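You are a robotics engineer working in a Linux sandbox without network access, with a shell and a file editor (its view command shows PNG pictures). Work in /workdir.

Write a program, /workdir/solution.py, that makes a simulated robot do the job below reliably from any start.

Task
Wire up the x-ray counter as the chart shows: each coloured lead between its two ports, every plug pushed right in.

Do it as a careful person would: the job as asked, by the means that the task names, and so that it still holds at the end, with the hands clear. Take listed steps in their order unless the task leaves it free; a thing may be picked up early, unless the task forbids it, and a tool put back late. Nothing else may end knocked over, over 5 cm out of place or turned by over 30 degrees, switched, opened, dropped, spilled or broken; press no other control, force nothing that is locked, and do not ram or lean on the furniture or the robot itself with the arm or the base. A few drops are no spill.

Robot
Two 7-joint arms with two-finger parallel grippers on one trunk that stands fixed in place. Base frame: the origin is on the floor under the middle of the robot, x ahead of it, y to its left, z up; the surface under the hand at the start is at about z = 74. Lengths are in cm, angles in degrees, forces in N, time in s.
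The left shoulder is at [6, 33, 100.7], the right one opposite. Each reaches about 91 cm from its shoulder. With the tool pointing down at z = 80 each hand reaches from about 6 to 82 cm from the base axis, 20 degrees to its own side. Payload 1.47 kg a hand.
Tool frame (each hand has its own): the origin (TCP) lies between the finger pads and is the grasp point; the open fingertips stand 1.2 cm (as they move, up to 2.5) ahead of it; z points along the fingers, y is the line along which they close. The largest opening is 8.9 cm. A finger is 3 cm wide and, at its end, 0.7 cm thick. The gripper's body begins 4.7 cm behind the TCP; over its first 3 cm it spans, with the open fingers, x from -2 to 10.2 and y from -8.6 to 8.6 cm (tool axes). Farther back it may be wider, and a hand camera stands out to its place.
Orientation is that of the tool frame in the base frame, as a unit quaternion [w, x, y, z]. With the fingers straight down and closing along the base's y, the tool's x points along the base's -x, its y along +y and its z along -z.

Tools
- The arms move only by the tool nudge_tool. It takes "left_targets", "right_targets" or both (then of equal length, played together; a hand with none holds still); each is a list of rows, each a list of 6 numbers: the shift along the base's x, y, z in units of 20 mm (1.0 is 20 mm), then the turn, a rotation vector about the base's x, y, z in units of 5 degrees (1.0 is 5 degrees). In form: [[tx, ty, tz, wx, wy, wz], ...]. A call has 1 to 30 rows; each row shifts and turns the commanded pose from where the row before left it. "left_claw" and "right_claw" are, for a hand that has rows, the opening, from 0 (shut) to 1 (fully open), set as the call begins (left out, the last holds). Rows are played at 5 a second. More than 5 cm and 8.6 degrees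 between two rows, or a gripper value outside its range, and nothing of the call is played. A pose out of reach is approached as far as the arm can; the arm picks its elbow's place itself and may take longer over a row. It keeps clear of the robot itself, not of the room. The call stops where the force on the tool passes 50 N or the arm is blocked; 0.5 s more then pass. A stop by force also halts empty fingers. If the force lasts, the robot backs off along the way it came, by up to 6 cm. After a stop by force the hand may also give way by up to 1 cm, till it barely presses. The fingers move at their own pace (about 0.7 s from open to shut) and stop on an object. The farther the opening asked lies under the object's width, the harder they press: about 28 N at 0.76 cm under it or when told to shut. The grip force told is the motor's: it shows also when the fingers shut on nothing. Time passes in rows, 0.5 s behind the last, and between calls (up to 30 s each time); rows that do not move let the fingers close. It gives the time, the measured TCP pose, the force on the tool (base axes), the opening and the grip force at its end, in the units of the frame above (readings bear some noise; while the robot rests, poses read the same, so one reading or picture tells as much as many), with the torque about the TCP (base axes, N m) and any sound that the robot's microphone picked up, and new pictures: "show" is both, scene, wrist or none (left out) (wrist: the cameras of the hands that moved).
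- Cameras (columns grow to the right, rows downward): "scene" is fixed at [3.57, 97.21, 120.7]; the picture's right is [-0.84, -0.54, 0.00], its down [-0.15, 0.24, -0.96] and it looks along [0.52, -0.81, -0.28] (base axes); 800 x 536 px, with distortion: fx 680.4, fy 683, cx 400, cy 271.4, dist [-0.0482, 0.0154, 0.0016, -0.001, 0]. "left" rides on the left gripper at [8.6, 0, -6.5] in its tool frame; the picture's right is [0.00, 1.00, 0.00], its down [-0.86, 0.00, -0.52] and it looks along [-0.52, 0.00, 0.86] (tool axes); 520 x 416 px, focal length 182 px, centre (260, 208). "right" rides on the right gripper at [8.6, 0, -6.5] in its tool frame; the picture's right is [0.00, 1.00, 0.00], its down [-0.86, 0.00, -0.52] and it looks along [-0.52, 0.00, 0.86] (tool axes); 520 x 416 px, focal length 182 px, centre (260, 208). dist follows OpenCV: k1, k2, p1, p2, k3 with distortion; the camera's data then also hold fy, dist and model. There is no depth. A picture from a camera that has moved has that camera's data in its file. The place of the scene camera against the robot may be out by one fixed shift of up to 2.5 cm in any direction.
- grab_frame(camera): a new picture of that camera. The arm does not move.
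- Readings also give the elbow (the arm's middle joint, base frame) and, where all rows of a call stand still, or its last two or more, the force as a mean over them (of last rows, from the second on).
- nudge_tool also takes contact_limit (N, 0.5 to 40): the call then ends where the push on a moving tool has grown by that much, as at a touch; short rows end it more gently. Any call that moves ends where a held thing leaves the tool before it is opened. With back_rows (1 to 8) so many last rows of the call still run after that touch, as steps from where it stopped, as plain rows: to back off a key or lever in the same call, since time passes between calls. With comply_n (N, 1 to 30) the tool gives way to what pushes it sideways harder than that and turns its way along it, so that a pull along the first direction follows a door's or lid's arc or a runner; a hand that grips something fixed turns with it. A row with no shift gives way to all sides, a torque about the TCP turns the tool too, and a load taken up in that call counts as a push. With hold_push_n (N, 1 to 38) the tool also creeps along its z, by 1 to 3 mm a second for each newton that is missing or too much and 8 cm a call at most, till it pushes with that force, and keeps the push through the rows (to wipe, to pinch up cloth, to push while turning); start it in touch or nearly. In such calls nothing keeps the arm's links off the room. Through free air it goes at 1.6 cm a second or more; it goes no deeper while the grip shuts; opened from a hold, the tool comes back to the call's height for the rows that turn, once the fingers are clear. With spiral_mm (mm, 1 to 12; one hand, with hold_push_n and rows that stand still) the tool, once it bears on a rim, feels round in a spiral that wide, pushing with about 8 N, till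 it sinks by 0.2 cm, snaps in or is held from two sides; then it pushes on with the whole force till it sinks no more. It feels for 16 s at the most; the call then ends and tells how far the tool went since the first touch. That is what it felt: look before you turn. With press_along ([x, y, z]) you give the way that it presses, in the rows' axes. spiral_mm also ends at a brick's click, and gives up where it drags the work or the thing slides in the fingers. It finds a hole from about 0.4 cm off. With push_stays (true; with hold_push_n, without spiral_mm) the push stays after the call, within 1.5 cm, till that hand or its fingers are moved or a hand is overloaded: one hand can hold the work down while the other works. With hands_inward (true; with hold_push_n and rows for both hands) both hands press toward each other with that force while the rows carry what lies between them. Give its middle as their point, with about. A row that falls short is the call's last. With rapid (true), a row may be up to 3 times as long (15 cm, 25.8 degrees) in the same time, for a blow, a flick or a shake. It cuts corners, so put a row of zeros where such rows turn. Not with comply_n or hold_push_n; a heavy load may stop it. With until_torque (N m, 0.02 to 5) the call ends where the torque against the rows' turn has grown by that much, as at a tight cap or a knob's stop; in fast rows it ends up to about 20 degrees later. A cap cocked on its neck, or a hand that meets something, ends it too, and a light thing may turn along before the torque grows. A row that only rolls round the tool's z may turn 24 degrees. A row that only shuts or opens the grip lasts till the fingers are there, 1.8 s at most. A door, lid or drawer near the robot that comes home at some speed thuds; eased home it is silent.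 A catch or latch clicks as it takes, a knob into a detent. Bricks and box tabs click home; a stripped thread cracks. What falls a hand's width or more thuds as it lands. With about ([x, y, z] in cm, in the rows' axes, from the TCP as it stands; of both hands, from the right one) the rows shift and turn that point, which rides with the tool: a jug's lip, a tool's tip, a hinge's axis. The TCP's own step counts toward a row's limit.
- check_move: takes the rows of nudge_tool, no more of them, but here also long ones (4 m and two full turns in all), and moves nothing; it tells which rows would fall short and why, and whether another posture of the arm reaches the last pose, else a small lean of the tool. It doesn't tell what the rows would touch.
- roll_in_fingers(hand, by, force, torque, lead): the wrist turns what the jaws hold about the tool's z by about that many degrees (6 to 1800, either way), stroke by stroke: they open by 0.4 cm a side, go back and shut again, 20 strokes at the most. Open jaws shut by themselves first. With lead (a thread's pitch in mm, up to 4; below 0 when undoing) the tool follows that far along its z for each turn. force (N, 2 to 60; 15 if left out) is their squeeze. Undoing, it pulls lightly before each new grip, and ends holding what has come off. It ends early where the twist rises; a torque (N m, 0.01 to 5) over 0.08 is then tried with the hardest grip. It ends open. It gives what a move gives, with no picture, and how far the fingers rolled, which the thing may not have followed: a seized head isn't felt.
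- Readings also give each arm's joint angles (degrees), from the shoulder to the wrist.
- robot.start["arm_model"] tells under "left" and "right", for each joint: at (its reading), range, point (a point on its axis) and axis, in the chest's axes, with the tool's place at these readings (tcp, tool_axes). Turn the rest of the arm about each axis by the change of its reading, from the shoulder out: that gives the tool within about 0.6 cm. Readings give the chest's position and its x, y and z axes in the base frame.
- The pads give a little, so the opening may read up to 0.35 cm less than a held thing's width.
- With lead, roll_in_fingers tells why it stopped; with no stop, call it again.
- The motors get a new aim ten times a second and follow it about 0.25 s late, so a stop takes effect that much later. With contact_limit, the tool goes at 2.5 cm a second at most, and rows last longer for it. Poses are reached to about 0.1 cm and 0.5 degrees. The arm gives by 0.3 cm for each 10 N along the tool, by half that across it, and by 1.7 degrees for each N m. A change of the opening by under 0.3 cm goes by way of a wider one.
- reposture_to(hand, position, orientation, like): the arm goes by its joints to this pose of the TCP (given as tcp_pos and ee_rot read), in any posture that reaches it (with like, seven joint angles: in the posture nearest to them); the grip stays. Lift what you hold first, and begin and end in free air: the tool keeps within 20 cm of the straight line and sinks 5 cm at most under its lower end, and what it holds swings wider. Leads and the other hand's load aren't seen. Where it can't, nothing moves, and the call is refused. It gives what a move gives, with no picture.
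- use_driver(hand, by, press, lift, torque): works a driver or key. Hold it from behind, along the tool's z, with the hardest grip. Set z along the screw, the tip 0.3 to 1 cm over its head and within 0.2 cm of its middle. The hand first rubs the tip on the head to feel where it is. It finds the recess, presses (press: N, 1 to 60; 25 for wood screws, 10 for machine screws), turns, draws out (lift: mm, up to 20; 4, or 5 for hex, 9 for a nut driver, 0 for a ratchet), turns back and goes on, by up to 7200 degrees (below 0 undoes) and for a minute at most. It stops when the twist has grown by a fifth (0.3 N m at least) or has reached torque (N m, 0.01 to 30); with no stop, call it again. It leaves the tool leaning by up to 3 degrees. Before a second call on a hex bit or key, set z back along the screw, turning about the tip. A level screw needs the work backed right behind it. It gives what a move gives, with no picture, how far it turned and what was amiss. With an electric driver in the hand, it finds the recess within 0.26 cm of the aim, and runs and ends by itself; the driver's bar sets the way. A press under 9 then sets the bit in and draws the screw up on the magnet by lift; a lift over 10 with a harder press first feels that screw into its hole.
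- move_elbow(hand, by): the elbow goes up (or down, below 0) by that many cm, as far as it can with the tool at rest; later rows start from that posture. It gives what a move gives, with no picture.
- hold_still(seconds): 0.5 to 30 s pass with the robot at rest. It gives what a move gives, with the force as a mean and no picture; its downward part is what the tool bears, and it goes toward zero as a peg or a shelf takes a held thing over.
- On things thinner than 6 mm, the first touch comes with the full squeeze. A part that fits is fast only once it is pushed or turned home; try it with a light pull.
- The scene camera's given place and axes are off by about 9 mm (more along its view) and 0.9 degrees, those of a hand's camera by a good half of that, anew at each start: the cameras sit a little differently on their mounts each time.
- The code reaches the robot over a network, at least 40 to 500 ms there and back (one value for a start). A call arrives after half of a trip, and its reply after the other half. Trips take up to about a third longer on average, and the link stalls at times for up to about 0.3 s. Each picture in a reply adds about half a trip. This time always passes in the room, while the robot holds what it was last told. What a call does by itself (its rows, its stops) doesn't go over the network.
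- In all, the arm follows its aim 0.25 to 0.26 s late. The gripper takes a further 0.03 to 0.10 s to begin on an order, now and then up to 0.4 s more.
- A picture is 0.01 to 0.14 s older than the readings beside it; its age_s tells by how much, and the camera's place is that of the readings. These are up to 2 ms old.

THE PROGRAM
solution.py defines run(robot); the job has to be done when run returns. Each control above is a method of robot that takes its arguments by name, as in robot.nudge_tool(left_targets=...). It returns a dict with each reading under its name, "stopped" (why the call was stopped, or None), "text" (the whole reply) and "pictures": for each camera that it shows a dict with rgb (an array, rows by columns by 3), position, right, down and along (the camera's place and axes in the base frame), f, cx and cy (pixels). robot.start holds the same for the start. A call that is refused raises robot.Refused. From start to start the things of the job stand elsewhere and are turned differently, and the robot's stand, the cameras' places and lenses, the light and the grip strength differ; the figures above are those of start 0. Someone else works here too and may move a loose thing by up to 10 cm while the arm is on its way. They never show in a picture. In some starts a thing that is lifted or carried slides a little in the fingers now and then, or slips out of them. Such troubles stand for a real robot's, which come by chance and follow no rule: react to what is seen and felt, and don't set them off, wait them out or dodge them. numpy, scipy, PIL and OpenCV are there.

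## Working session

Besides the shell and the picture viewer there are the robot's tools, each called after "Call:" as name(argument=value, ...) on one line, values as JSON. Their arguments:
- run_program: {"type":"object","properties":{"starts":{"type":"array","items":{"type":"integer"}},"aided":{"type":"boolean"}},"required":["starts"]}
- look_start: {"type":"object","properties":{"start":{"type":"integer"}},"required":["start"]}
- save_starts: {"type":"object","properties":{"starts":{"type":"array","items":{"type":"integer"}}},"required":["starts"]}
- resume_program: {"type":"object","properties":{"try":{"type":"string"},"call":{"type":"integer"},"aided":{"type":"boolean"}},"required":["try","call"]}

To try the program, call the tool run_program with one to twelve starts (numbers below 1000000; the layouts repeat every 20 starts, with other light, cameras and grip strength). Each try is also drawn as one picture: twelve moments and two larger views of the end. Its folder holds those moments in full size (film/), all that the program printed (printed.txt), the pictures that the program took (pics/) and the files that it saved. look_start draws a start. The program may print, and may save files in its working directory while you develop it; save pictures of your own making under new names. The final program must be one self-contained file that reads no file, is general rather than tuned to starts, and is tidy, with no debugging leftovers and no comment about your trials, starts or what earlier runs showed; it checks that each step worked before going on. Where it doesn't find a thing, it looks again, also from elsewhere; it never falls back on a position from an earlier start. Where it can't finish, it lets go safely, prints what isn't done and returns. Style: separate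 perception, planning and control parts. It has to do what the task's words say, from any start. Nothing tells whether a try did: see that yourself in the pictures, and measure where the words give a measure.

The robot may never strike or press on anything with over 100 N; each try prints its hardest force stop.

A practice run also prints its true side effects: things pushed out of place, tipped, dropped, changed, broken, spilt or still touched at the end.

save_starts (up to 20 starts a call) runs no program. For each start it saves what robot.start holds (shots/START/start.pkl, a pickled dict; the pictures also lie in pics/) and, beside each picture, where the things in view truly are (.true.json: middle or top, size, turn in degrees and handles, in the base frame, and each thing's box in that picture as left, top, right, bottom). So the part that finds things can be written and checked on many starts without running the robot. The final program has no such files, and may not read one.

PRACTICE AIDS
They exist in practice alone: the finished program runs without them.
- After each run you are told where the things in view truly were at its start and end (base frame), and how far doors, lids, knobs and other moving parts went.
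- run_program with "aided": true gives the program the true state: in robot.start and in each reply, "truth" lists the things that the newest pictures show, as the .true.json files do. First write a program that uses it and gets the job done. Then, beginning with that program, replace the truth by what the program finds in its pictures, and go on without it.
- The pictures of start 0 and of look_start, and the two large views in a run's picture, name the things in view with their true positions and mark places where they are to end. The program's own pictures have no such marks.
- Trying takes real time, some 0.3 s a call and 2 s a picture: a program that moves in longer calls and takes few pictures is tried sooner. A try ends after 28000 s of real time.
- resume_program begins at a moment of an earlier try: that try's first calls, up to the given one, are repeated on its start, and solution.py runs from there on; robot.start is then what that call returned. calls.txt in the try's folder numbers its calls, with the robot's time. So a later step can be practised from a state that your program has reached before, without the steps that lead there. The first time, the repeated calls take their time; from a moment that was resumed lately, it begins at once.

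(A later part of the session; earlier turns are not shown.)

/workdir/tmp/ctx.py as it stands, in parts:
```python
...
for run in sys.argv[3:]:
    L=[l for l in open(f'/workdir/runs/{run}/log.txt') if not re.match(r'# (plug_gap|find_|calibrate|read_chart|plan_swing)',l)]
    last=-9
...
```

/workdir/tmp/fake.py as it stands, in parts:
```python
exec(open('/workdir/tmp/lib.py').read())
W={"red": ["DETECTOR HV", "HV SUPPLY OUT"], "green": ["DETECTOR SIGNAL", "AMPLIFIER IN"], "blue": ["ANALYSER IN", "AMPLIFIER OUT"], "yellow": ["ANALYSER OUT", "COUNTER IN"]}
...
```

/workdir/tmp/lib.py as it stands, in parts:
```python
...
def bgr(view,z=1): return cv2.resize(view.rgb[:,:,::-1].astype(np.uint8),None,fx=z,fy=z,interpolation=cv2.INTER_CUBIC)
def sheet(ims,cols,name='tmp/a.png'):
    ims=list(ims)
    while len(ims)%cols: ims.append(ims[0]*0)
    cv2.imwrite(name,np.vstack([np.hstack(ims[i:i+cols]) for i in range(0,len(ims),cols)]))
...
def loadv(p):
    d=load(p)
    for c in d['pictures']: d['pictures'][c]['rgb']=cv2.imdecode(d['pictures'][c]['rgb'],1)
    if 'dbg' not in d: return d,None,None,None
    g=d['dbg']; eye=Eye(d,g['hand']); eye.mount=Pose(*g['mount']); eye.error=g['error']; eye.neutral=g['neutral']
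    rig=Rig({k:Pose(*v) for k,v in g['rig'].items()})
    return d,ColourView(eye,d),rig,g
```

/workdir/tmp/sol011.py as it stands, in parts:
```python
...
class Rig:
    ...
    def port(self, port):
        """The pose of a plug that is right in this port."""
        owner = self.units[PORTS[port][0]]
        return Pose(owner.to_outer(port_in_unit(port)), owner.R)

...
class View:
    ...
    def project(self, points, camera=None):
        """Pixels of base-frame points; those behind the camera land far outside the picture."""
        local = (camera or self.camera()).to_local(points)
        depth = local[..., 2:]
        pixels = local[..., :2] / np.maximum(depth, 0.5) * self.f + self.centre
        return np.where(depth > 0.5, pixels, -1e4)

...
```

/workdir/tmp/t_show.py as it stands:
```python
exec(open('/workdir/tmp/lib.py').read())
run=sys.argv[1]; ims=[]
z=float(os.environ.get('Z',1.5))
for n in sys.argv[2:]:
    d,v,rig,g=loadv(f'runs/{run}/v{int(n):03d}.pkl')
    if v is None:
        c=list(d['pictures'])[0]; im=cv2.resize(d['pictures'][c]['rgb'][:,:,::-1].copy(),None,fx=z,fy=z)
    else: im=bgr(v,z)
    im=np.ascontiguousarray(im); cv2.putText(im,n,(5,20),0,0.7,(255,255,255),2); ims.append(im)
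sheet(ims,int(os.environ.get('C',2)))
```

View /workdir/tmp/a.png

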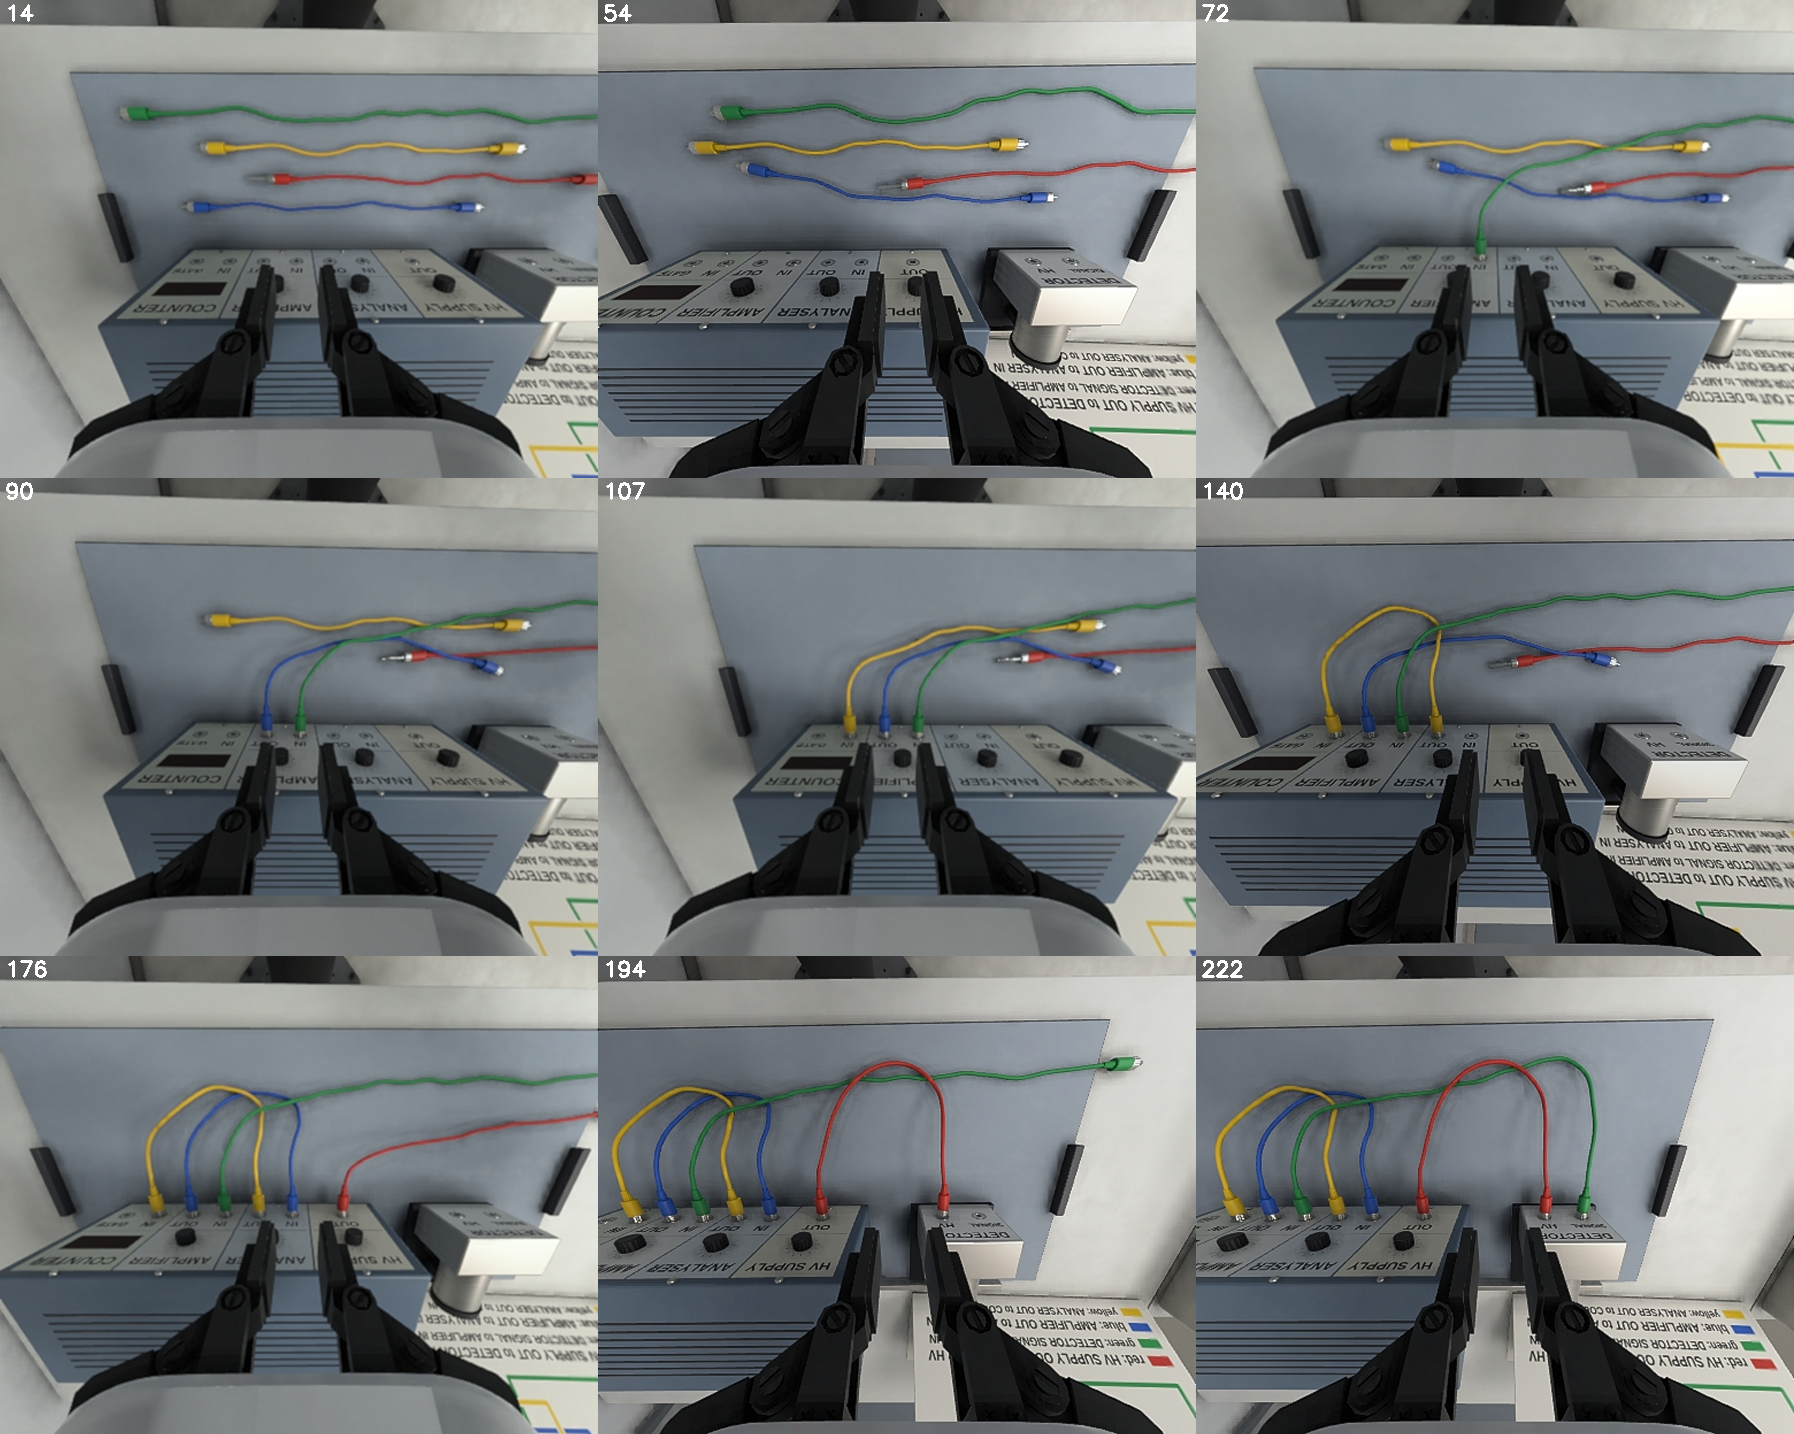

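```bash
cd /workdir && cat runs/011_start33/printed.txt | uniq -c | cut -c1-150; grep -n -E '^=====|plug_gap|port_shift|pop|snap' runs/011_start33/log.txt | sed -E 's/ q\[[^]]*\]//' | cut -c1-170 | sed -n '45,130p'
```

```text
      1 Trying again: the blue plug has slid in the fingers.
      1 Trying again: the yellow plug has slid in the fingers.
      1 Trying again: the green plug has slid in the fingers.
      1 Not done: the green lead is not right in AMPLIFIER IN.
      1 Not done: the blue lead is not right in AMPLIFIER OUT.
      1 sim 1346.4 real 2370 grip 27.5
394:# plug_gap blue y-6 gap 0.06 agree 0.89 T[ 0.09  0.05 -0.03] tilt 91
395:# plug_gap yellow y2 gap 0.09 agree 0.87 T[-0.01  0.05 -0.03] tilt 90
396:# plug_gap yellow y-11 gap -0.04 agree 0.90 T[-0.01  0.05 -0.03] tilt 91
399:===== connect red HV SUPPLY OUT right y11.3
419:# port_shift HV SUPPLY OUT [ 0.48 -0.01  0.  ]
423:  210 t 590.3 r n12 p[-3.05 12.75  7.33] a[ 0.2 14.6 -0.8] F[-12.2  -2.9  -2.3] w1.39 g28 ey-28 {'hold_push_n': 20.0}  ['heard: snap']
429:# plug_gap red y13 gap 0.51 agree 0.86 T[-0.48 -0.01 -0.02] tilt 90
430:# plug_gap green y-2 gap 0.58 agree 0.90 T[-0.47 -0.01 -0.02] tilt 91
431:# plug_gap blue y6 gap 0.55 agree 0.89 T[-0.48 -0.01 -0.02] tilt 90
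432:# plug_gap blue y-6 gap 0.58 agree 0.90 T[-0.46 -0.01 -0.02] tilt 91
433:# plug_gap yellow y2 gap 0.55 agree 0.90 T[-0.47 -0.01 -0.02] tilt 90
434:# plug_gap yellow y-11 gap 0.49 agree 0.91 T[-0.46 -0.01 -0.02] tilt 91
436:===== press_home AMPLIFIER IN
446:# plug_gap red y13 gap 0.49 agree 0.88 T[-0.48 -0.01 -0.02] tilt 90
447:# plug_gap green y-2 gap 0.64 agree 0.86 T[-0.57 -0.11 -0.12] tilt 91
448:# plug_gap blue y6 gap 0.57 agree 0.88 T[-0.48 -0.01 -0.02] tilt 90
449:# plug_gap blue y-6 gap 0.64 agree 0.88 T[-0.46 -0.01 -0.02] tilt 91
450:# plug_gap yellow y2 gap 0.54 agree 0.87 T[-0.47 -0.01 -0.02] tilt 90
451:# plug_gap yellow y-11 gap 0.54 agree 0.91 T[-0.46 -0.01 -0.02] tilt 91
453:===== press_home AMPLIFIER IN
465:# plug_gap red y13 gap 0.42 agree 0.87 T[-0.48 -0.01 -0.02] tilt 90
466:# plug_gap green y-2 gap 0.62 agree 0.87 T[-0.47 -0.11 -0.12] tilt 94
467:# plug_gap blue y6 gap 0.5 agree 0.88 T[-0.48 -0.01 -0.02] tilt 91
468:# plug_gap blue y-6 gap 0.58 agree 0.88 T[-0.46 -0.01 -0.02] tilt 91
469:# plug_gap yellow y2 gap 0.52 agree 0.86 T[-0.47 -0.01 -0.02] tilt 90
470:# plug_gap yellow y-11 gap 0.5 agree 0.90 T[-0.46 -0.01 -0.02] tilt 91
472:===== press_home AMPLIFIER IN
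482:# plug_gap red y13 gap 0.43 agree 0.88 T[-0.48 -0.01 -0.02] tilt 90
483:# plug_gap green y-2 gap 0.65 agree 0.86 T[-0.47 -0.11 -0.12] tilt 94
484:# plug_gap blue y6 gap 0.51 agree 0.88 T[-0.48 -0.01 -0.02] tilt 91
485:# plug_gap blue y-6 gap 0.56 agree 0.89 T[-0.46 -0.01 -0.02] tilt 91
486:# plug_gap yellow y2 gap 0.51 agree 0.87 T[-0.47 -0.01 -0.02] tilt 90
487:# plug_gap yellow y-11 gap 0.49 agree 0.90 T[-0.46 -0.01 -0.02] tilt 91
489:===== press_home AMPLIFIER IN
501:# plug_gap red y13 gap 0.43 agree 0.87 T[-0.48 -0.01 -0.02] tilt 90
502:# plug_gap green y-2 gap 0.63 agree 0.87 T[-0.47 -0.11 -0.22] tilt 94
503:# plug_gap blue y6 gap 0.52 agree 0.88 T[-0.48 -0.01 -0.02] tilt 91
504:# plug_gap blue y-6 gap 0.56 agree 0.88 T[-0.46 -0.01 -0.02] tilt 91
505:# plug_gap yellow y2 gap 0.51 agree 0.86 T[-0.47 -0.01 -0.02] tilt 91
506:# plug_gap yellow y-11 gap 0.49 agree 0.90 T[-0.46 -0.01 -0.02] tilt 91
508:===== press_home AMPLIFIER IN
519:# plug_gap red y13 gap 0.43 agree 0.86 T[-0.48 -0.01 -0.02] tilt 90
520:# plug_gap green y-2 gap 0.63 agree 0.87 T[-0.47 -0.01 -0.22] tilt 95
521:# plug_gap blue y6 gap 0.52 agree 0.88 T[-0.48 -0.01 -0.02] tilt 91
522:# plug_gap blue y-6 gap 0.55 agree 0.88 T[-0.46 -0.01 -0.02] tilt 91
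523:# plug_gap yellow y2 gap 0.51 agree 0.86 T[-0.47 -0.01 -0.02] tilt 91
524:# plug_gap yellow y-11 gap 0.5 agree 0.91 T[-0.46 -0.01 -0.12] tilt 91
526:===== press_home AMPLIFIER IN
538:# plug_gap red y13 gap 0.42 agree 0.87 T[-0.48 -0.01 -0.02] tilt 90
539:# plug_gap green y-2 gap 0.61 agree 0.87 T[-0.47 -0.11 -0.22] tilt 95
540:# plug_gap blue y6 gap 0.52 agree 0.88 T[-0.48 -0.01 -0.02] tilt 91
541:# plug_gap blue y-6 gap 0.55 agree 0.89 T[-0.46 -0.01 -0.02] tilt 91
542:# plug_gap yellow y2 gap 0.47 agree 0.87 T[-0.47 -0.01 -0.02] tilt 91
543:# plug_gap yellow y-11 gap 0.49 agree 0.90 T[-0.46 -0.01 -0.12] tilt 91
545:===== press_home AMPLIFIER IN
557:# plug_gap red y13 gap 0.41 agree 0.87 T[-0.38 -0.01 -0.02] tilt 90
558:# plug_gap green y-2 gap 0.6 agree 0.86 T[-0.47 -0.11 -0.12] tilt 94
559:# plug_gap blue y6 gap 0.48 agree 0.88 T[-0.48 -0.01 -0.02] tilt 91
560:# plug_gap blue y-6 gap 0.55 agree 0.88 T[-0.46 -0.01 -0.02] tilt 91
561:# plug_gap yellow y2 gap 0.46 agree 0.87 T[-0.47 -0.01 -0.02] tilt 91
562:# plug_gap yellow y-11 gap 0.45 agree 0.90 T[-0.46 -0.01 -0.12] tilt 91
564:===== press_home AMPLIFIER IN
577:# plug_gap red y13 gap 0.4 agree 0.87 T[-0.38 -0.01 -0.02] tilt 90
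578:# plug_gap green y-2 gap 0.6 agree 0.87 T[-0.47 -0.01 -0.22] tilt 95
579:# plug_gap blue y6 gap 0.47 agree 0.88 T[-0.48 -0.01 -0.02] tilt 91
580:# plug_gap blue y-6 gap 0.55 agree 0.88 T[-0.36 -0.01 -0.02] tilt 91
581:# plug_gap yellow y2 gap 0.49 agree 0.87 T[-0.47 -0.01 -0.02] tilt 91
582:# plug_gap yellow y-11 gap 0.48 agree 0.90 T[-0.36 -0.01 -0.12] tilt 91
584:===== press_home AMPLIFIER IN
597:# plug_gap red y13 gap 0.37 agree 0.87 T[-0.38 -0.01 -0.02] tilt 90
598:# plug_gap green y-2 gap 0.56 agree 0.88 T[-0.47 -0.01 -0.22] tilt 94
599:# plug_gap blue y6 gap 0.47 agree 0.88 T[-0.38 -0.01 -0.02] tilt 91
600:# plug_gap blue y-6 gap 0.51 agree 0.89 T[-0.36 -0.01 -0.02] tilt 91
601:# plug_gap yellow y2 gap 0.43 agree 0.87 T[-0.37 -0.01 -0.02] tilt 91
602:# plug_gap yellow y-11 gap 0.42 agree 0.90 T[-0.36 -0.01 -0.12] tilt 92
604:===== press_home AMPLIFIER IN
615:# plug_gap red y13 gap 0.35 agree 0.86 T[-0.38 -0.01 -0.02] tilt 90
616:# plug_gap green y-2 gap 0.55 agree 0.87 T[-0.47 -0.11 -0.22] tilt 94
617:# plug_gap blue y6 gap 0.44 agree 0.88 T[-0.38 -0.01 -0.02] tilt 91
618:# plug_gap blue y-6 gap 0.51 agree 0.89 T[-0.36 -0.01 -0.02] tilt 91
619:# plug_gap yellow y2 gap 0.41 agree 0.88 T[-0.37 -0.01 -0.02] tilt 91
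620:# plug_gap yellow y-11 gap 0.44 agree 0.91 T[-0.36 -0.01 -0.12] tilt 92
622:===== press_home AMPLIFIER IN
634:# plug_gap red y13 gap 0.35 agree 0.88 T[-0.38 -0.01 -0.02] tilt 90
635:# plug_gap green y-2 gap 0.53 agree 0.87 T[-0.37 -0.11 -0.22] tilt 95
636:# plug_gap blue y6 gap 0.4 agree 0.88 T[-0.38 -0.01 -0.02] tilt 91
```

```bash
cd /workdir && cat src/b_sockets.py; grep -h port_shift runs/011_*/log.txt | awk '{print}' | sed 's/# port_shift //' | sort | awk '{printf "%s | ", $0; if (NR%4==0) print ""}' | cut -c1-200
```

```text
# ----------------------------------------------------------------------------------------------
# Perception: cameras
# ----------------------------------------------------------------------------------------------

def tool_pose(reply, hand):
    w, x, y, z = reply[hand + "_ee_rot"]
    return Pose(np.array(reply[hand + "_tcp_pos"], float),
                Rotation.from_quat([x, y, z, w]).as_matrix())


def camera_pose(picture):
    axes = np.array([picture["right"], picture["down"], picture["along"]], float).T
    return Pose(np.array(picture["position"], float), Rotation.from_matrix(axes).as_matrix())


def small_pose(values):
    return Pose(np.array(values[:3]), Rotation.from_rotvec(values[3:], degrees=True).as_matrix())


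class Eye:
    """A hand camera: its given place on the hand, and how far it truly sits from that."""

    def __init__(self, reply, hand):
        self.hand = hand
        self.mount = tool_pose(reply, hand).inverse() @ camera_pose(reply["pictures"][hand])
        self.error = np.zeros(6)
        self.neutral = np.zeros(2)


class View:
    """One picture of a hand camera, with the tool's pose at that moment."""

    def __init__(self, eye, reply):
        picture = reply["pictures"][eye.hand]
        self.eye = eye
        self.rgb = np.asarray(picture["rgb"])[:, :, :3].astype(np.float32)
        self.grey = self.rgb.mean(axis=2)
        self.f = float(picture["f"])
        self.centre = np.array([picture["cx"], picture["cy"]]) - 0.5
        self.tool = Pose(tool_pose(reply, eye.hand).p, camera_pose(picture).R @ eye.mount.R.T)
        self.opening = float(reply[eye.hand + "_gripper_width"])

    def camera(self, error=None):
        return self.tool @ self.eye.mount @ small_pose(self.eye.error if error is None else error)

    def project(self, points, camera=None):
        """Pixels of base-frame points; those behind the camera land far outside the picture."""
        local = (camera or self.camera()).to_local(points)
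        depth = local[..., 2:]
        pixels = local[..., :2] / np.maximum(depth, 0.5) * self.f + self.centre
        return np.where(depth > 0.5, pixels, -1e4)

    def rays(self, pixels):
        flat = (np.asarray(pixels, float) - self.centre) / self.f
        return np.concatenate([flat, np.ones_like(flat[..., :1])], axis=-1) @ self.camera().R.T

    def on_level(self, pixels, z):
        """Where the pixels' rays meet the height z, and the depth there."""
        rays, origin = self.rays(pixels), self.camera().p
        depth = (z - origin[2]) / np.minimum(rays[..., 2], -1e-3)
        return origin + rays * depth[..., None], depth

    def in_picture(self, pixels, margin=0):
        rows, columns = self.grey.shape
        return ((pixels >= margin) & (pixels <= np.array([columns, rows]) - 1 - margin)).all(-1)

    def sample(self, image, points, outside=0.0):
        """An image of this view's size, read at a grid of base-frame points."""
        pixels = self.project(points).astype(np.float32)
        return cv2.remap(image.astype(np.float32), pixels[..., 0], pixels[..., 1],
                         cv2.INTER_LINEAR, borderValue=outside)


# ----------------------------------------------------------------------------------------------
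# Perception: board, sockets and calibration
# ----------------------------------------------------------------------------------------------

def find_board(views):
    """A rough pose of the crate, from the front and side edges of the dark, bluish board."""
    step = 0.5
    depth, width = int(15 / step), int((BOARD_Y[1] - BOARD_Y[0]) / step)
    xs, ys = np.arange(0, 70, step), np.arange(-70, 75, step)
    grid = np.stack([*np.meshgrid(xs, ys, indexing="ij"), np.zeros((len(xs), len(ys)))], axis=-1)
    logs = [np.log(cv2.GaussianBlur(view.rgb, (0, 0), 1.0) + 10.0) for view in views]

    def edge(top, axis, sign):
        """From 0 to 1: how clearly the picture turns bluer and darker along this way."""
        change = sign * (np.roll(top, -2, axis) - np.roll(top, 2, axis))
        return np.clip(np.minimum((change[..., 2] - change[..., 0]) / 0.1, -change[..., 1] / 0.25), 0, 1)

    def along(edges, length, axis):
        return ndimage.uniform_filter1d(edges, length, axis, mode="constant", origin=-(length // 2))

    best = (-np.inf, None)
    for yaw in np.arange(-30.0, 30.1, 1.5):
        frame = level_pose(0, 0, TABLE_Z + BOARD_THICKNESS, yaw)
        score = 0.0
        for view, log in zip(views, logs):
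            top = view.sample(log, frame.to_outer(grid), outside=(np.nan,) * 3)
            front, right, left = (np.nan_to_num(edge(top, *way)) for way in ((0, 1), (1, 1), (1, -1)))
            score = score + (3 * along(front, width, 1)[:, :-width] + along(right, depth, 0)[:, :-width]
                             + along(left, depth, 0)[:, width:])
        score = ndimage.gaussian_filter(score, 1.5)
        i, j = np.unravel_index(score.argmax(), score.shape)
        if score[i, j] > best[0]:
            corner = np.array([xs[i] - BOARD_X[0], ys[j] - BOARD_Y[0], 0.0])
            best = (score[i, j], Pose(frame.to_outer(corner), frame.R))
    return best[1]


SOCKET_STEP = 0.06


def socket_template(blur, extent):
    """A dark hole in a light bush, inside a metal ring; cut off `extent` from its middle."""
    span = np.arange(-24, 25) * SOCKET_STEP
    radius = np.hypot(*np.meshgrid(span, span))
    shade = np.select([radius < 0.3, radius < 0.5, radius < 0.85], [0.15, 1.0, 0.7], 0.95)
    kept = np.abs(span) <= extent
    return cv2.GaussianBlur(shade.astype(np.float32), (0, 0), blur / SOCKET_STEP)[kept][:, kept]


def peak_offset(before, at, after):
    return 0.5 * (before - after) / min(before - 2 * at + after, -1e-9)


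def spot_sockets(view, panel, y_range, z_reach, extent=1.1):
    """Pixels and scores of whatever looks like a socket on a strip of the panel's plane."""
    ys = np.arange(y_range[0] - 1.2, y_range[1] + 1.2, SOCKET_STEP)
    zs = PORT_HEIGHT + np.arange(-z_reach - 1.2, z_reach + 1.2, SOCKET_STEP)
    y, z = np.meshgrid(ys, zs)
    points = panel.to_outer(np.stack([0 * y, y, z], axis=-1))
    strip = view.sample(view.grey, points)
    inside = view.in_picture(view.project(points), 5)
    distance = np.linalg.norm(points - view.camera().p, axis=-1).min()
    template = socket_template(max(0.06, 0.9 * distance / view.f), extent)
    half = template.shape[0] // 2
    likeness = np.pad(cv2.matchTemplate(strip, template, cv2.TM_CCOEFF_NORMED), half)
    near, wide = (cv2.GaussianBlur(strip, (0, 0), s / SOCKET_STEP) for s in (0.14, 0.3))
    hole = (wide - near) / (wide + 10.0)
    likeness = ndimage.maximum_filter(likeness, 5)
    peaks = (hole == ndimage.maximum_filter(hole, 15)) & (hole > 0.015) & (likeness > 0.55) & inside
    found = []
    for i, j in zip(*np.nonzero(peaks)):
        place = [0.0, ys[j] + SOCKET_STEP * peak_offset(*hole[i, j - 1:j + 2]),
                 zs[i] + SOCKET_STEP * peak_offset(*hole[i - 1:i + 2, j])]
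        found.append((view.project(panel.to_outer(place)), float(likeness[i, j])))
    return found


def match_ports(view, ports, guess, reach):
    """Finds a unit within `reach` of its guessed pose by the spacing of these empty ports.

    Returns its pose and the pixel of each port that is seen, or None.
    """
    offsets = np.array([PORTS[port][1] for port in ports])
    spots = spot_sockets(view, guess, (offsets.min() - reach, offsets.max() + reach), reach)
    if len(spots) < 2:
        return None
    pixels, scores = np.array([s[0] for s in spots]), np.array([s[1] for s in spots])
    places = view.on_level(pixels, guess.p[2] + PORT_HEIGHT)[0]
    best = (0.0, None)
    for a, b in itertools.permutations(range(len(spots)), 2):
        yaw = bearing(places[a] - places[b]) - 90.0
        if abs(wrap(yaw - guess.yaw)) > 20.0:
            continue
        for m, n in itertools.combinations(range(len(ports)), 2):
            scale = np.linalg.norm(places[a] - places[b]) / (offsets[m] - offsets[n])
            if abs(scale - 1.0) > 0.07:
                continue
            left = (places[a] - places[b]) / (offsets[m] - offsets[n])
            origin = places[a] - offsets[m] * left
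            away = np.linalg.norm((origin - guess.p)[:2])
            misses = np.linalg.norm(origin + offsets[:, None, None] * left - places, axis=-1)
            seen = np.nonzero(misses.min(axis=1) < 0.45)[0]
            which = misses.argmin(axis=1)[seen]
            score = scores[which].sum() - 0.02 * away - misses[seen, which].mean()
            if away < reach + 1.0 and len(seen) >= min(5, len(ports)) and score > best[0]:
                best = (score, (level_pose(*origin[:2], guess.p[2], yaw),
                                {ports[k]: pixels[w] for k, w in zip(seen, which)}))
    return best[1]


def find_unit(view, ports, guess):
    """Like match_ports, but searches outward from the guess by more than a hand's width."""
    for x, y in sorted(itertools.product((0, -5, 5, -10, 10), repeat=2), key=np.linalg.norm):
        found = match_ports(view, ports, guess @ level_pose(x, y, 0, 0), 4.0)
        if found:
            return found
    return None


def track_ports(view, rig, ports, reach, extent=1.1):
    """The pixel of each of these ports that shows within `reach` of where it is expected."""
    sightings = {}
    for port in ports:
        pose, offset = rig.port(port), PORTS[port][1]
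        if unit(pose.p - view.camera().p) @ pose.axis < 0.4:
            continue
        panel = rig.units[PORTS[port][0]]
        spots = spot_sockets(view, panel, (offset - reach, offset + reach), reach, extent)
        if spots:
            sightings[port] = max(spots, key=lambda spot: spot[1])[0]
    return sightings


def port_shift(view, rig, port, reach):
    """The level shift of an empty port from where it is expected, or None if it does not show.

    Only the socket's middle is compared, as the fingers or a held plug may hide its ring.
    """
    pixel = track_ports(view, rig, [port], reach, extent=0.55).get(port)
    expected = rig.port(port).p
    return None if pixel is None else view.on_level(pixel, expected[2])[0] - expected


def calibrate(eye, rig, sightings):
    """Fits the camera's place on the hand and both units to sockets seen from several poses.

    `sightings` lists (view, {port: pixel}). Returns the rig and the median miss in pixels.
    """
    def unpack(v):
        return Rig({"crate": level_pose(v[7], v[8], v[6], v[9]),
                    "detector": level_pose(v[10], v[11], v[6], v[12])})

    def misses(v):
        trial = unpack(v)
        return np.concatenate([
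            (view.project([trial.port(port).p for port in seen], view.camera(v[:6]))
             - list(seen.values())).ravel() for view, seen in sightings if seen])

    def cost(v):
        priors = [v[:3] / 0.6, v[3:6] / 0.7, (v[6:] - first[6:]) / 5.0, [(v[12] - v[9]) / 3.0]]
        return np.concatenate([misses(v), 0.25 * np.concatenate(priors)])

    crate, detector = rig.crate, rig.units["detector"]
    first = np.r_[eye.error, rig.board_z, crate.p[:2], crate.yaw, detector.p[:2], detector.yaw]
    fit = least_squares(cost, first, loss="soft_l1", f_scale=0.4).x
    eye.error = fit[:6]
    return unpack(fit), float(np.median(np.abs(misses(fit))))
AMPLIFIER IN [ 0.06 -0.03  0.  ] | AMPLIFIER IN [-0.   -0.03  0.  ] | AMPLIFIER IN [-0.01  0.    0.  ] | AMPLIFIER IN [-0.01  0.    0.  ] | 
AMPLIFIER IN [-0.01 -0.    0.  ] | AMPLIFIER IN [-0.08  0.    0.  ] | AMPLIFIER IN [-0.09 -0.02  0.  ] | AMPLIFIER IN [0.02 0.   0.  ] | 
AMPLIFIER IN [0.03 0.01 0.  ] | AMPLIFIER IN [0.03 0.03 0.  ] | AMPLIFIER IN [0.1  0.01 0.  ] | AMPLIFIER IN [0.14 0.03 0.  ] | 
AMPLIFIER OUT [ 0.01 -0.    0.  ] | AMPLIFIER OUT [ 0.03 -0.01  0.  ] | AMPLIFIER OUT [ 0.03 -0.03  0.  ] | AMPLIFIER OUT [ 0.08 -0.02  0.  ] | 
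AMPLIFIER OUT [ 0.09 -0.02  0.  ] | AMPLIFIER OUT [-0.03 -0.    0.  ] | AMPLIFIER OUT [-0.03 -0.01  0.  ] | AMPLIFIER OUT [-0.11 -0.    0.  ] | 
AMPLIFIER OUT [0.   0.01 0.  ] | AMPLIFIER OUT [0.02 0.   0.  ] | AMPLIFIER OUT [0.04 0.   0.  ] | AMPLIFIER OUT [0.12 0.01 0.  ] | 
ANALYSER IN [ 0.01 -0.    0.  ] | ANALYSER IN [ 0.01 -0.    0.  ] | ANALYSER IN [ 0.01 -0.01  0.  ] | ANALYSER IN [ 0.02 -0.03  0.  ] | 
ANALYSER IN [ 0.04 -0.01  0.  ] | ANALYSER IN [ 0.08 -0.01  0.  ] | ANALYSER IN [-0.04  0.02  0.  ] | ANALYSER IN [-0.05  0.01  0.  ] | 
ANALYSER IN [-0.16  0.14  0.  ] | ANALYSER IN [0.   0.02 0.  ] | ANALYSER IN [0. 0. 0.] | ANALYSER IN [0.05 0.   0.  ] | 
ANALYSER OUT [ 0.01 -0.01  0.  ] | ANALYSER OUT [ 0.04 -0.01  0.  ] | ANALYSER OUT [ 0.04 -0.02  0.  ] | ANALYSER OUT [ 0.07 -0.    0.  ] | 
ANALYSER OUT [ 0.11 -0.02  0.  ] | ANALYSER OUT [-0.02 -0.01  0.  ] | ANALYSER OUT [-0.03  0.01  0.  ] | ANALYSER OUT [-0.05 -0.    0.  ] | 
ANALYSER OUT [0.02 0.02 0.  ] | ANALYSER OUT [0.03 0.04 0.  ] | ANALYSER OUT [0.04 0.   0.  ] | ANALYSER OUT [0.05 0.   0.  ] | 
COUNTER GATE [ 0.08 -0.02  0.  ] | COUNTER GATE [ 0.08 -0.02  0.  ] | COUNTER GATE [ 0.08 -0.02  0.  ] | COUNTER GATE [ 0.09 -0.01  0.  ] | 
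COUNTER GATE [ 0.09 -0.04  0.  ] | COUNTER GATE [ 0.09 -0.05  0.  ] | COUNTER GATE [ 0.12 -0.02  0.  ] | COUNTER GATE [ 0.12 -0.02  0.  ] | 
COUNTER GATE [ 0.14 -0.03  0.  ] | COUNTER GATE [ 0.14 -0.03  0.  ] | COUNTER GATE [ 0.14 -0.03  0.  ] | COUNTER GATE [ 0.14 -0.04  0.  ] | 
COUNTER GATE [ 0.15 -0.02  0.  ] | COUNTER GATE [ 0.15 -0.03  0.  ] | COUNTER GATE [ 0.15 -0.05  0.  ] | COUNTER GATE [ 0.16 -0.05  0.  ] | 
COUNTER GATE [ 0.16 -0.06  0.  ] | COUNTER GATE [ 0.17 -0.06  0.  ] | COUNTER GATE [0.02 0.02 0.  ] | COUNTER GATE [0.09 0.01 0.  ] | 
COUNTER GATE [0.11 0.02 0.  ] | COUNTER GATE [0.11 0.03 0.  ] | COUNTER GATE [0.11 0.04 0.  ] | COUNTER GATE [0.11 0.05 0.  ] | 
COUNTER GATE [0.12 0.   0.  ] | COUNTER GATE [0.12 0.02 0.  ] | COUNTER GATE [0.12 0.03 0.  ] | COUNTER GATE [0.14 0.03 0.  ] | 
COUNTER GATE [0.4  0.06 0.  ] | COUNTER IN [ 0.   -0.02  0.  ] | COUNTER IN [ 0.03 -0.    0.  ] | COUNTER IN [ 0.04 -0.02  0.  ] | 
COUNTER IN [-0.01  0.01  0.  ] | COUNTER IN [-0.01 -0.01  0.  ] | COUNTER IN [-0.06  0.    0.  ] | COUNTER IN [-0.06 -0.02  0.  ] | 
COUNTER IN [-0.08 -0.01  0.  ] | COUNTER IN [-0.12  0.02  0.  ] | COUNTER IN [0.   0.01 0.  ] | COUNTER IN [0.01 0.   0.  ] | 
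COUNTER IN [0.04 0.03 0.  ] | DETECTOR HV [ 0.03 -0.05  0.  ] | DETECTOR HV [ 0.06 -0.    0.  ] | DETECTOR HV [ 0.06 -0.02  0.  ] | 
DETECTOR HV [ 0.07 -0.02  0.  ] | DETECTOR HV [ 0.07 -0.02  0.  ] | DETECTOR HV [ 0.08 -0.    0.  ] | DETECTOR HV [ 0.13 -0.02  0.  ] | 
DETECTOR HV [ 0.26 -0.01  0.  ] | DETECTOR HV [-0.05  0.01  0.  ] | DETECTOR HV [-0.1   0.04  0.  ] | DETECTOR HV [-0.16  0.04  0.  ] | 
DETECTOR HV [0.02 0.05 0.  ] | DETECTOR SIGNAL [ 0.03 -0.02  0.  ] | DETECTOR SIGNAL [ 0.04 -0.03  0.  ] | DETECTOR SIGNAL [ 0.05 -0.01  0.  ] | 
DETECTOR SIGNAL [ 0.13 -0.03  0.  ] | DETECTOR SIGNAL [ 0.13 -0.06  0.  ] | DETECTOR SIGNAL [ 0.24 -0.03  0.  ] | DETECTOR SIGNAL [-0.04 -0.01  0.  ] | 
DETECTOR SIGNAL [0.02 0.02 0.  ] | DETECTOR SIGNAL [0.05 0.03 0.  ] | DETECTOR SIGNAL [0.06 0.02 0.  ] | DETECTOR SIGNAL [0.15 0.01 0.  ] | 
DETECTOR SIGNAL [0.26 0.01 0.  ] | HV SUPPLY OUT [ 0.   -0.02  0.  ] | HV SUPPLY OUT [ 0.03 -0.02  0.  ] | HV SUPPLY OUT [ 0.09 -0.    0.  ] | 
HV SUPPLY OUT [ 0.48 -0.01  0.  ] | HV SUPPLY OUT [-0.   -0.01  0.  ] | HV SUPPLY OUT [-0.02  0.16  0.  ] | HV SUPPLY OUT [-0.02 -0.01  0.  ] | 
HV SUPPLY OUT [0.   0.01 0.  ] | HV SUPPLY OUT [0.04 0.02 0.  ] | HV SUPPLY OUT [0.04 0.03 0.  ] | HV SUPPLY OUT [0.08 0.02 0.  ] | 
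HV SUPPLY OUT [0.15 0.02 0.  ] | 
```

```bash
cd /workdir && sed -n 412,424p runs/011_start33/log.txt | sed -E 's/ q\[[^]]*\]//' | cut -c1-200
```

```text
  202 t 572.1 r n 7 p[-10.97  13.76   2.9 ] a[-92.4  16.    0.4] F[ 0.5 -0.1  0.4] w2.48 g0 ey-23 {'contact_limit': 4.0}  
  203 t 573.3 r n 2 p[-10.97  13.77   2.93] a[-92.4  16.    0.4] F[-0.2  0.3  0.6] w1.40 g28 ey-23   
  204 t 574.6 r n 4 p[-10.87  13.82   4.9 ] a[-92.3  16.3  -0.2] F[ 0.1  0.4 -0.2] w1.40 g28 ey-23   
  205 t 576.5 r n 5 p[-10.96  13.74  10.52] a[-92.5  16.3  -0.1] F[-0.3 -0.1  0.1] w1.40 g28 ey-25   
  206 t 581.9 r n23 p[-7.47 12.83  7.27] a[ 0.3 15.9 -0.2] F[-0.2  0.3 -0.4] w1.37 g28 ey-28  PIC 206 
        truth-believed [ 0.02 -0.02 -0.05] tilt 90 believed pitch -0.1
# sits_as_gripped True d 0.25 -0.05 3.4 px 0.8 agree 0.96
# port_shift HV SUPPLY OUT [ 0.48 -0.01  0.  ]
  207 t 583.6 r n 4 p[-6.13 12.67  7.21] a[-0.1 16.1  0.4] F[-0.2  0.4  0. ] w1.37 g28 ey-29   
  208 t 584.7 r n 3 p[-6.2 12.8  7.3] a[-0.  15.9 -0.3] F[-0.2  0.7 -0.2] w1.37 g28 ey-28   
  209 t 587.3 r n27 p[-4.96 12.75  7.19] a[-0.2 15.9 -0.3] F[-0.1  0.  -0.5] w1.37 g27 ey-28 {'contact_limit': 4.0}  ['stopped in row 10 (right hand): TOUCH']
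  210 t 590.3 r n12 p[-3.05 12.75  7.33] a[ 0.2 14.6 -0.8] F[-12.2  -2.9  -2.3] w1.39 g28 ey-28 {'hold_push_n': 20.0}  ['heard: snap']
  211 t 591.8 r n 5 p[-3.06 12.73  7.32] a[ 0.2 15.1 -0.5] F[-10.6  -1.3  -5.7] w1.38 g28 ey-29   
```

```bash
cd /workdir && cat > tmp/t1.py <<'E'
exec(open('/workdir/tmp/lib.py').read())
ims=[]
for run in ('011_start33','011_start21','011_start25','011_start36'):
    L=open(f'runs/{run}/log.txt').read().split('\n')
    for i,l in enumerate(L):
        if l.startswith('# port_shift HV SUPPLY') or l.startswith('# port_shift DETECTOR HV'):
            n=[x for x in L[:i] if 'PIC' in x][-1].split('PIC ')[1][:3]
            d,v,rig,g=loadv(f'runs/{run}/v{n}.pkl'); port=l[13:l.index('[')].strip()
            c=v.project(rig.port(port).p); im=bgr(v,6); x,y=(c*6+2.5).astype(int)
            cv2.circle(im,(x,y),2,(0,255,255),-1)
            im=np.ascontiguousarray(im[y-200:y+200,x-200:x+200]); cv2.putText(im,l[l.index('['):],(5,20),0,.6,(255,255,255),2); ims.append(im)
sheet(ims[:8],4)
E
python tmp/t1.py
```

```text
(no output)
```

View /workdir/tmp/a.png

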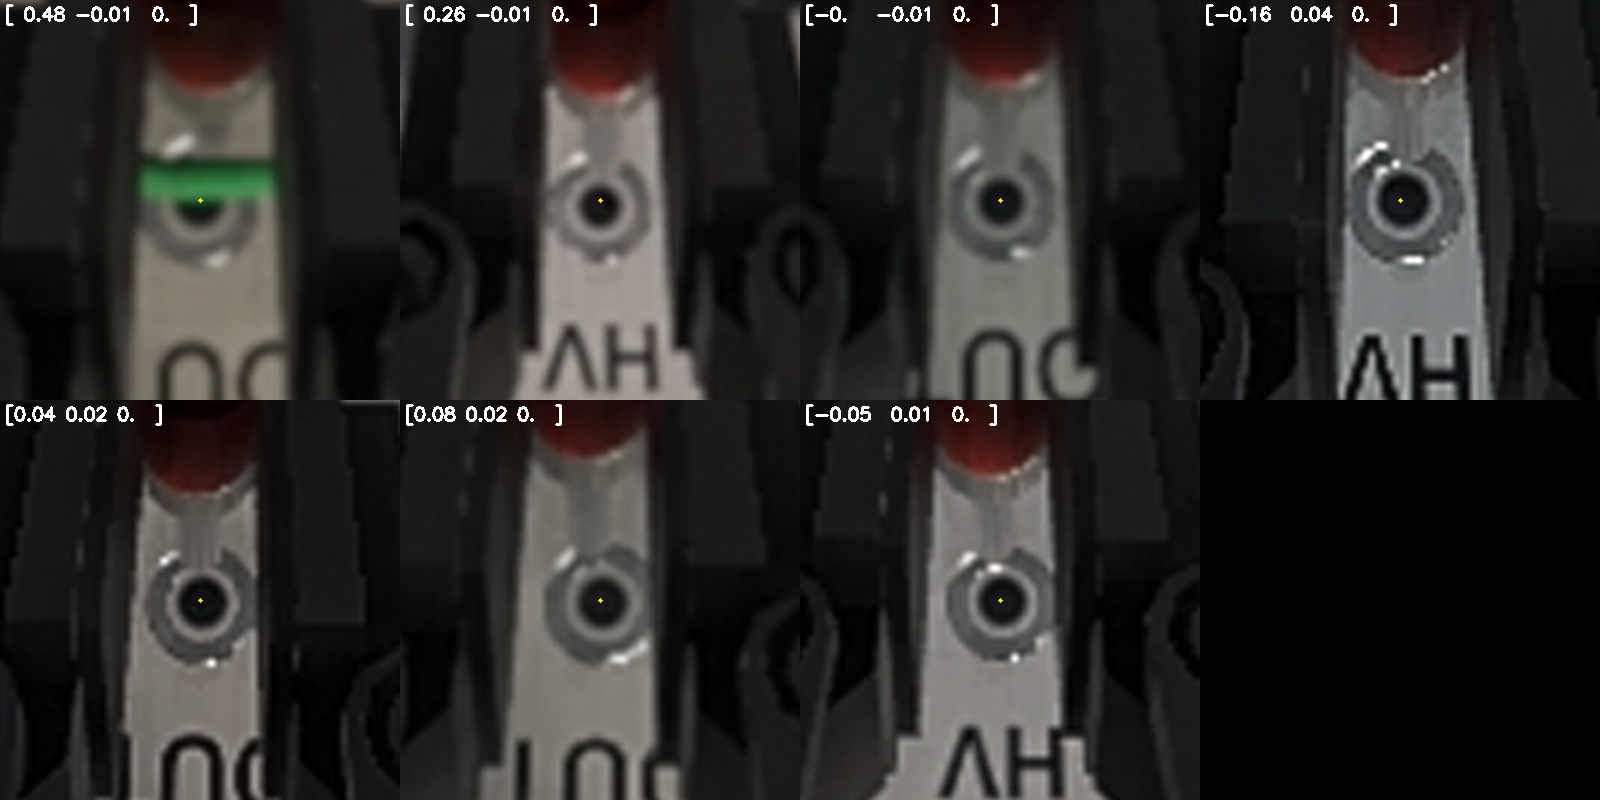

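```bash
cd /workdir && sed -n 385,430p runs/011_start33/log.txt | grep PIC | sed -E 's/ q\[[^]]*\]//' | cut -c1-110; Z=1.15 C=3 python tmp/t_show.py 011_start33 $(sed -n 385,430p runs/011_start33/log.txt | grep -o 'PIC [0-9]*' | cut -d' ' -f2)
```

```text
  196 t 551.8 l n10 p[-4.77 11.6  21.3 ] a[-0.3 -9.9 -0. ] F[ 0.3 -0.1  0.1] w2.48 g0 ey27  PIC 196 
  198 t 560.7 r n11 p[-11.43   4.44  11.13] a[-92.3   0.1   0.1] F[-0.   0.4 -0.4] w2.48 g0 ey-30  PIC 198 
  199 t 563.5 r n 6 p[-20.42   4.78  11.26] a[-92.3   0.1   0.1] F[-0.4 -0.2  0.2] w2.48 g0 ey-32  PIC 199 
  200 t 567.5 r n10 p[-10.92  13.96   5.95] a[-91.8  15.9  -0.3] F[-0.   0.2  0. ] w2.48 g0 ey-24  PIC 200 
  206 t 581.9 r n23 p[-7.47 12.83  7.27] a[ 0.3 15.9 -0.2] F[-0.2  0.3 -0.4] w1.37 g28 ey-28  PIC 206 
  215 t 599.9 r n10 p[-4.62  6.74 21.22] a[ -0.2 -10.1  -0.2] F[ 0.2 -0.3 -0. ] w2.49 g0 ey-31  PIC 215 
```

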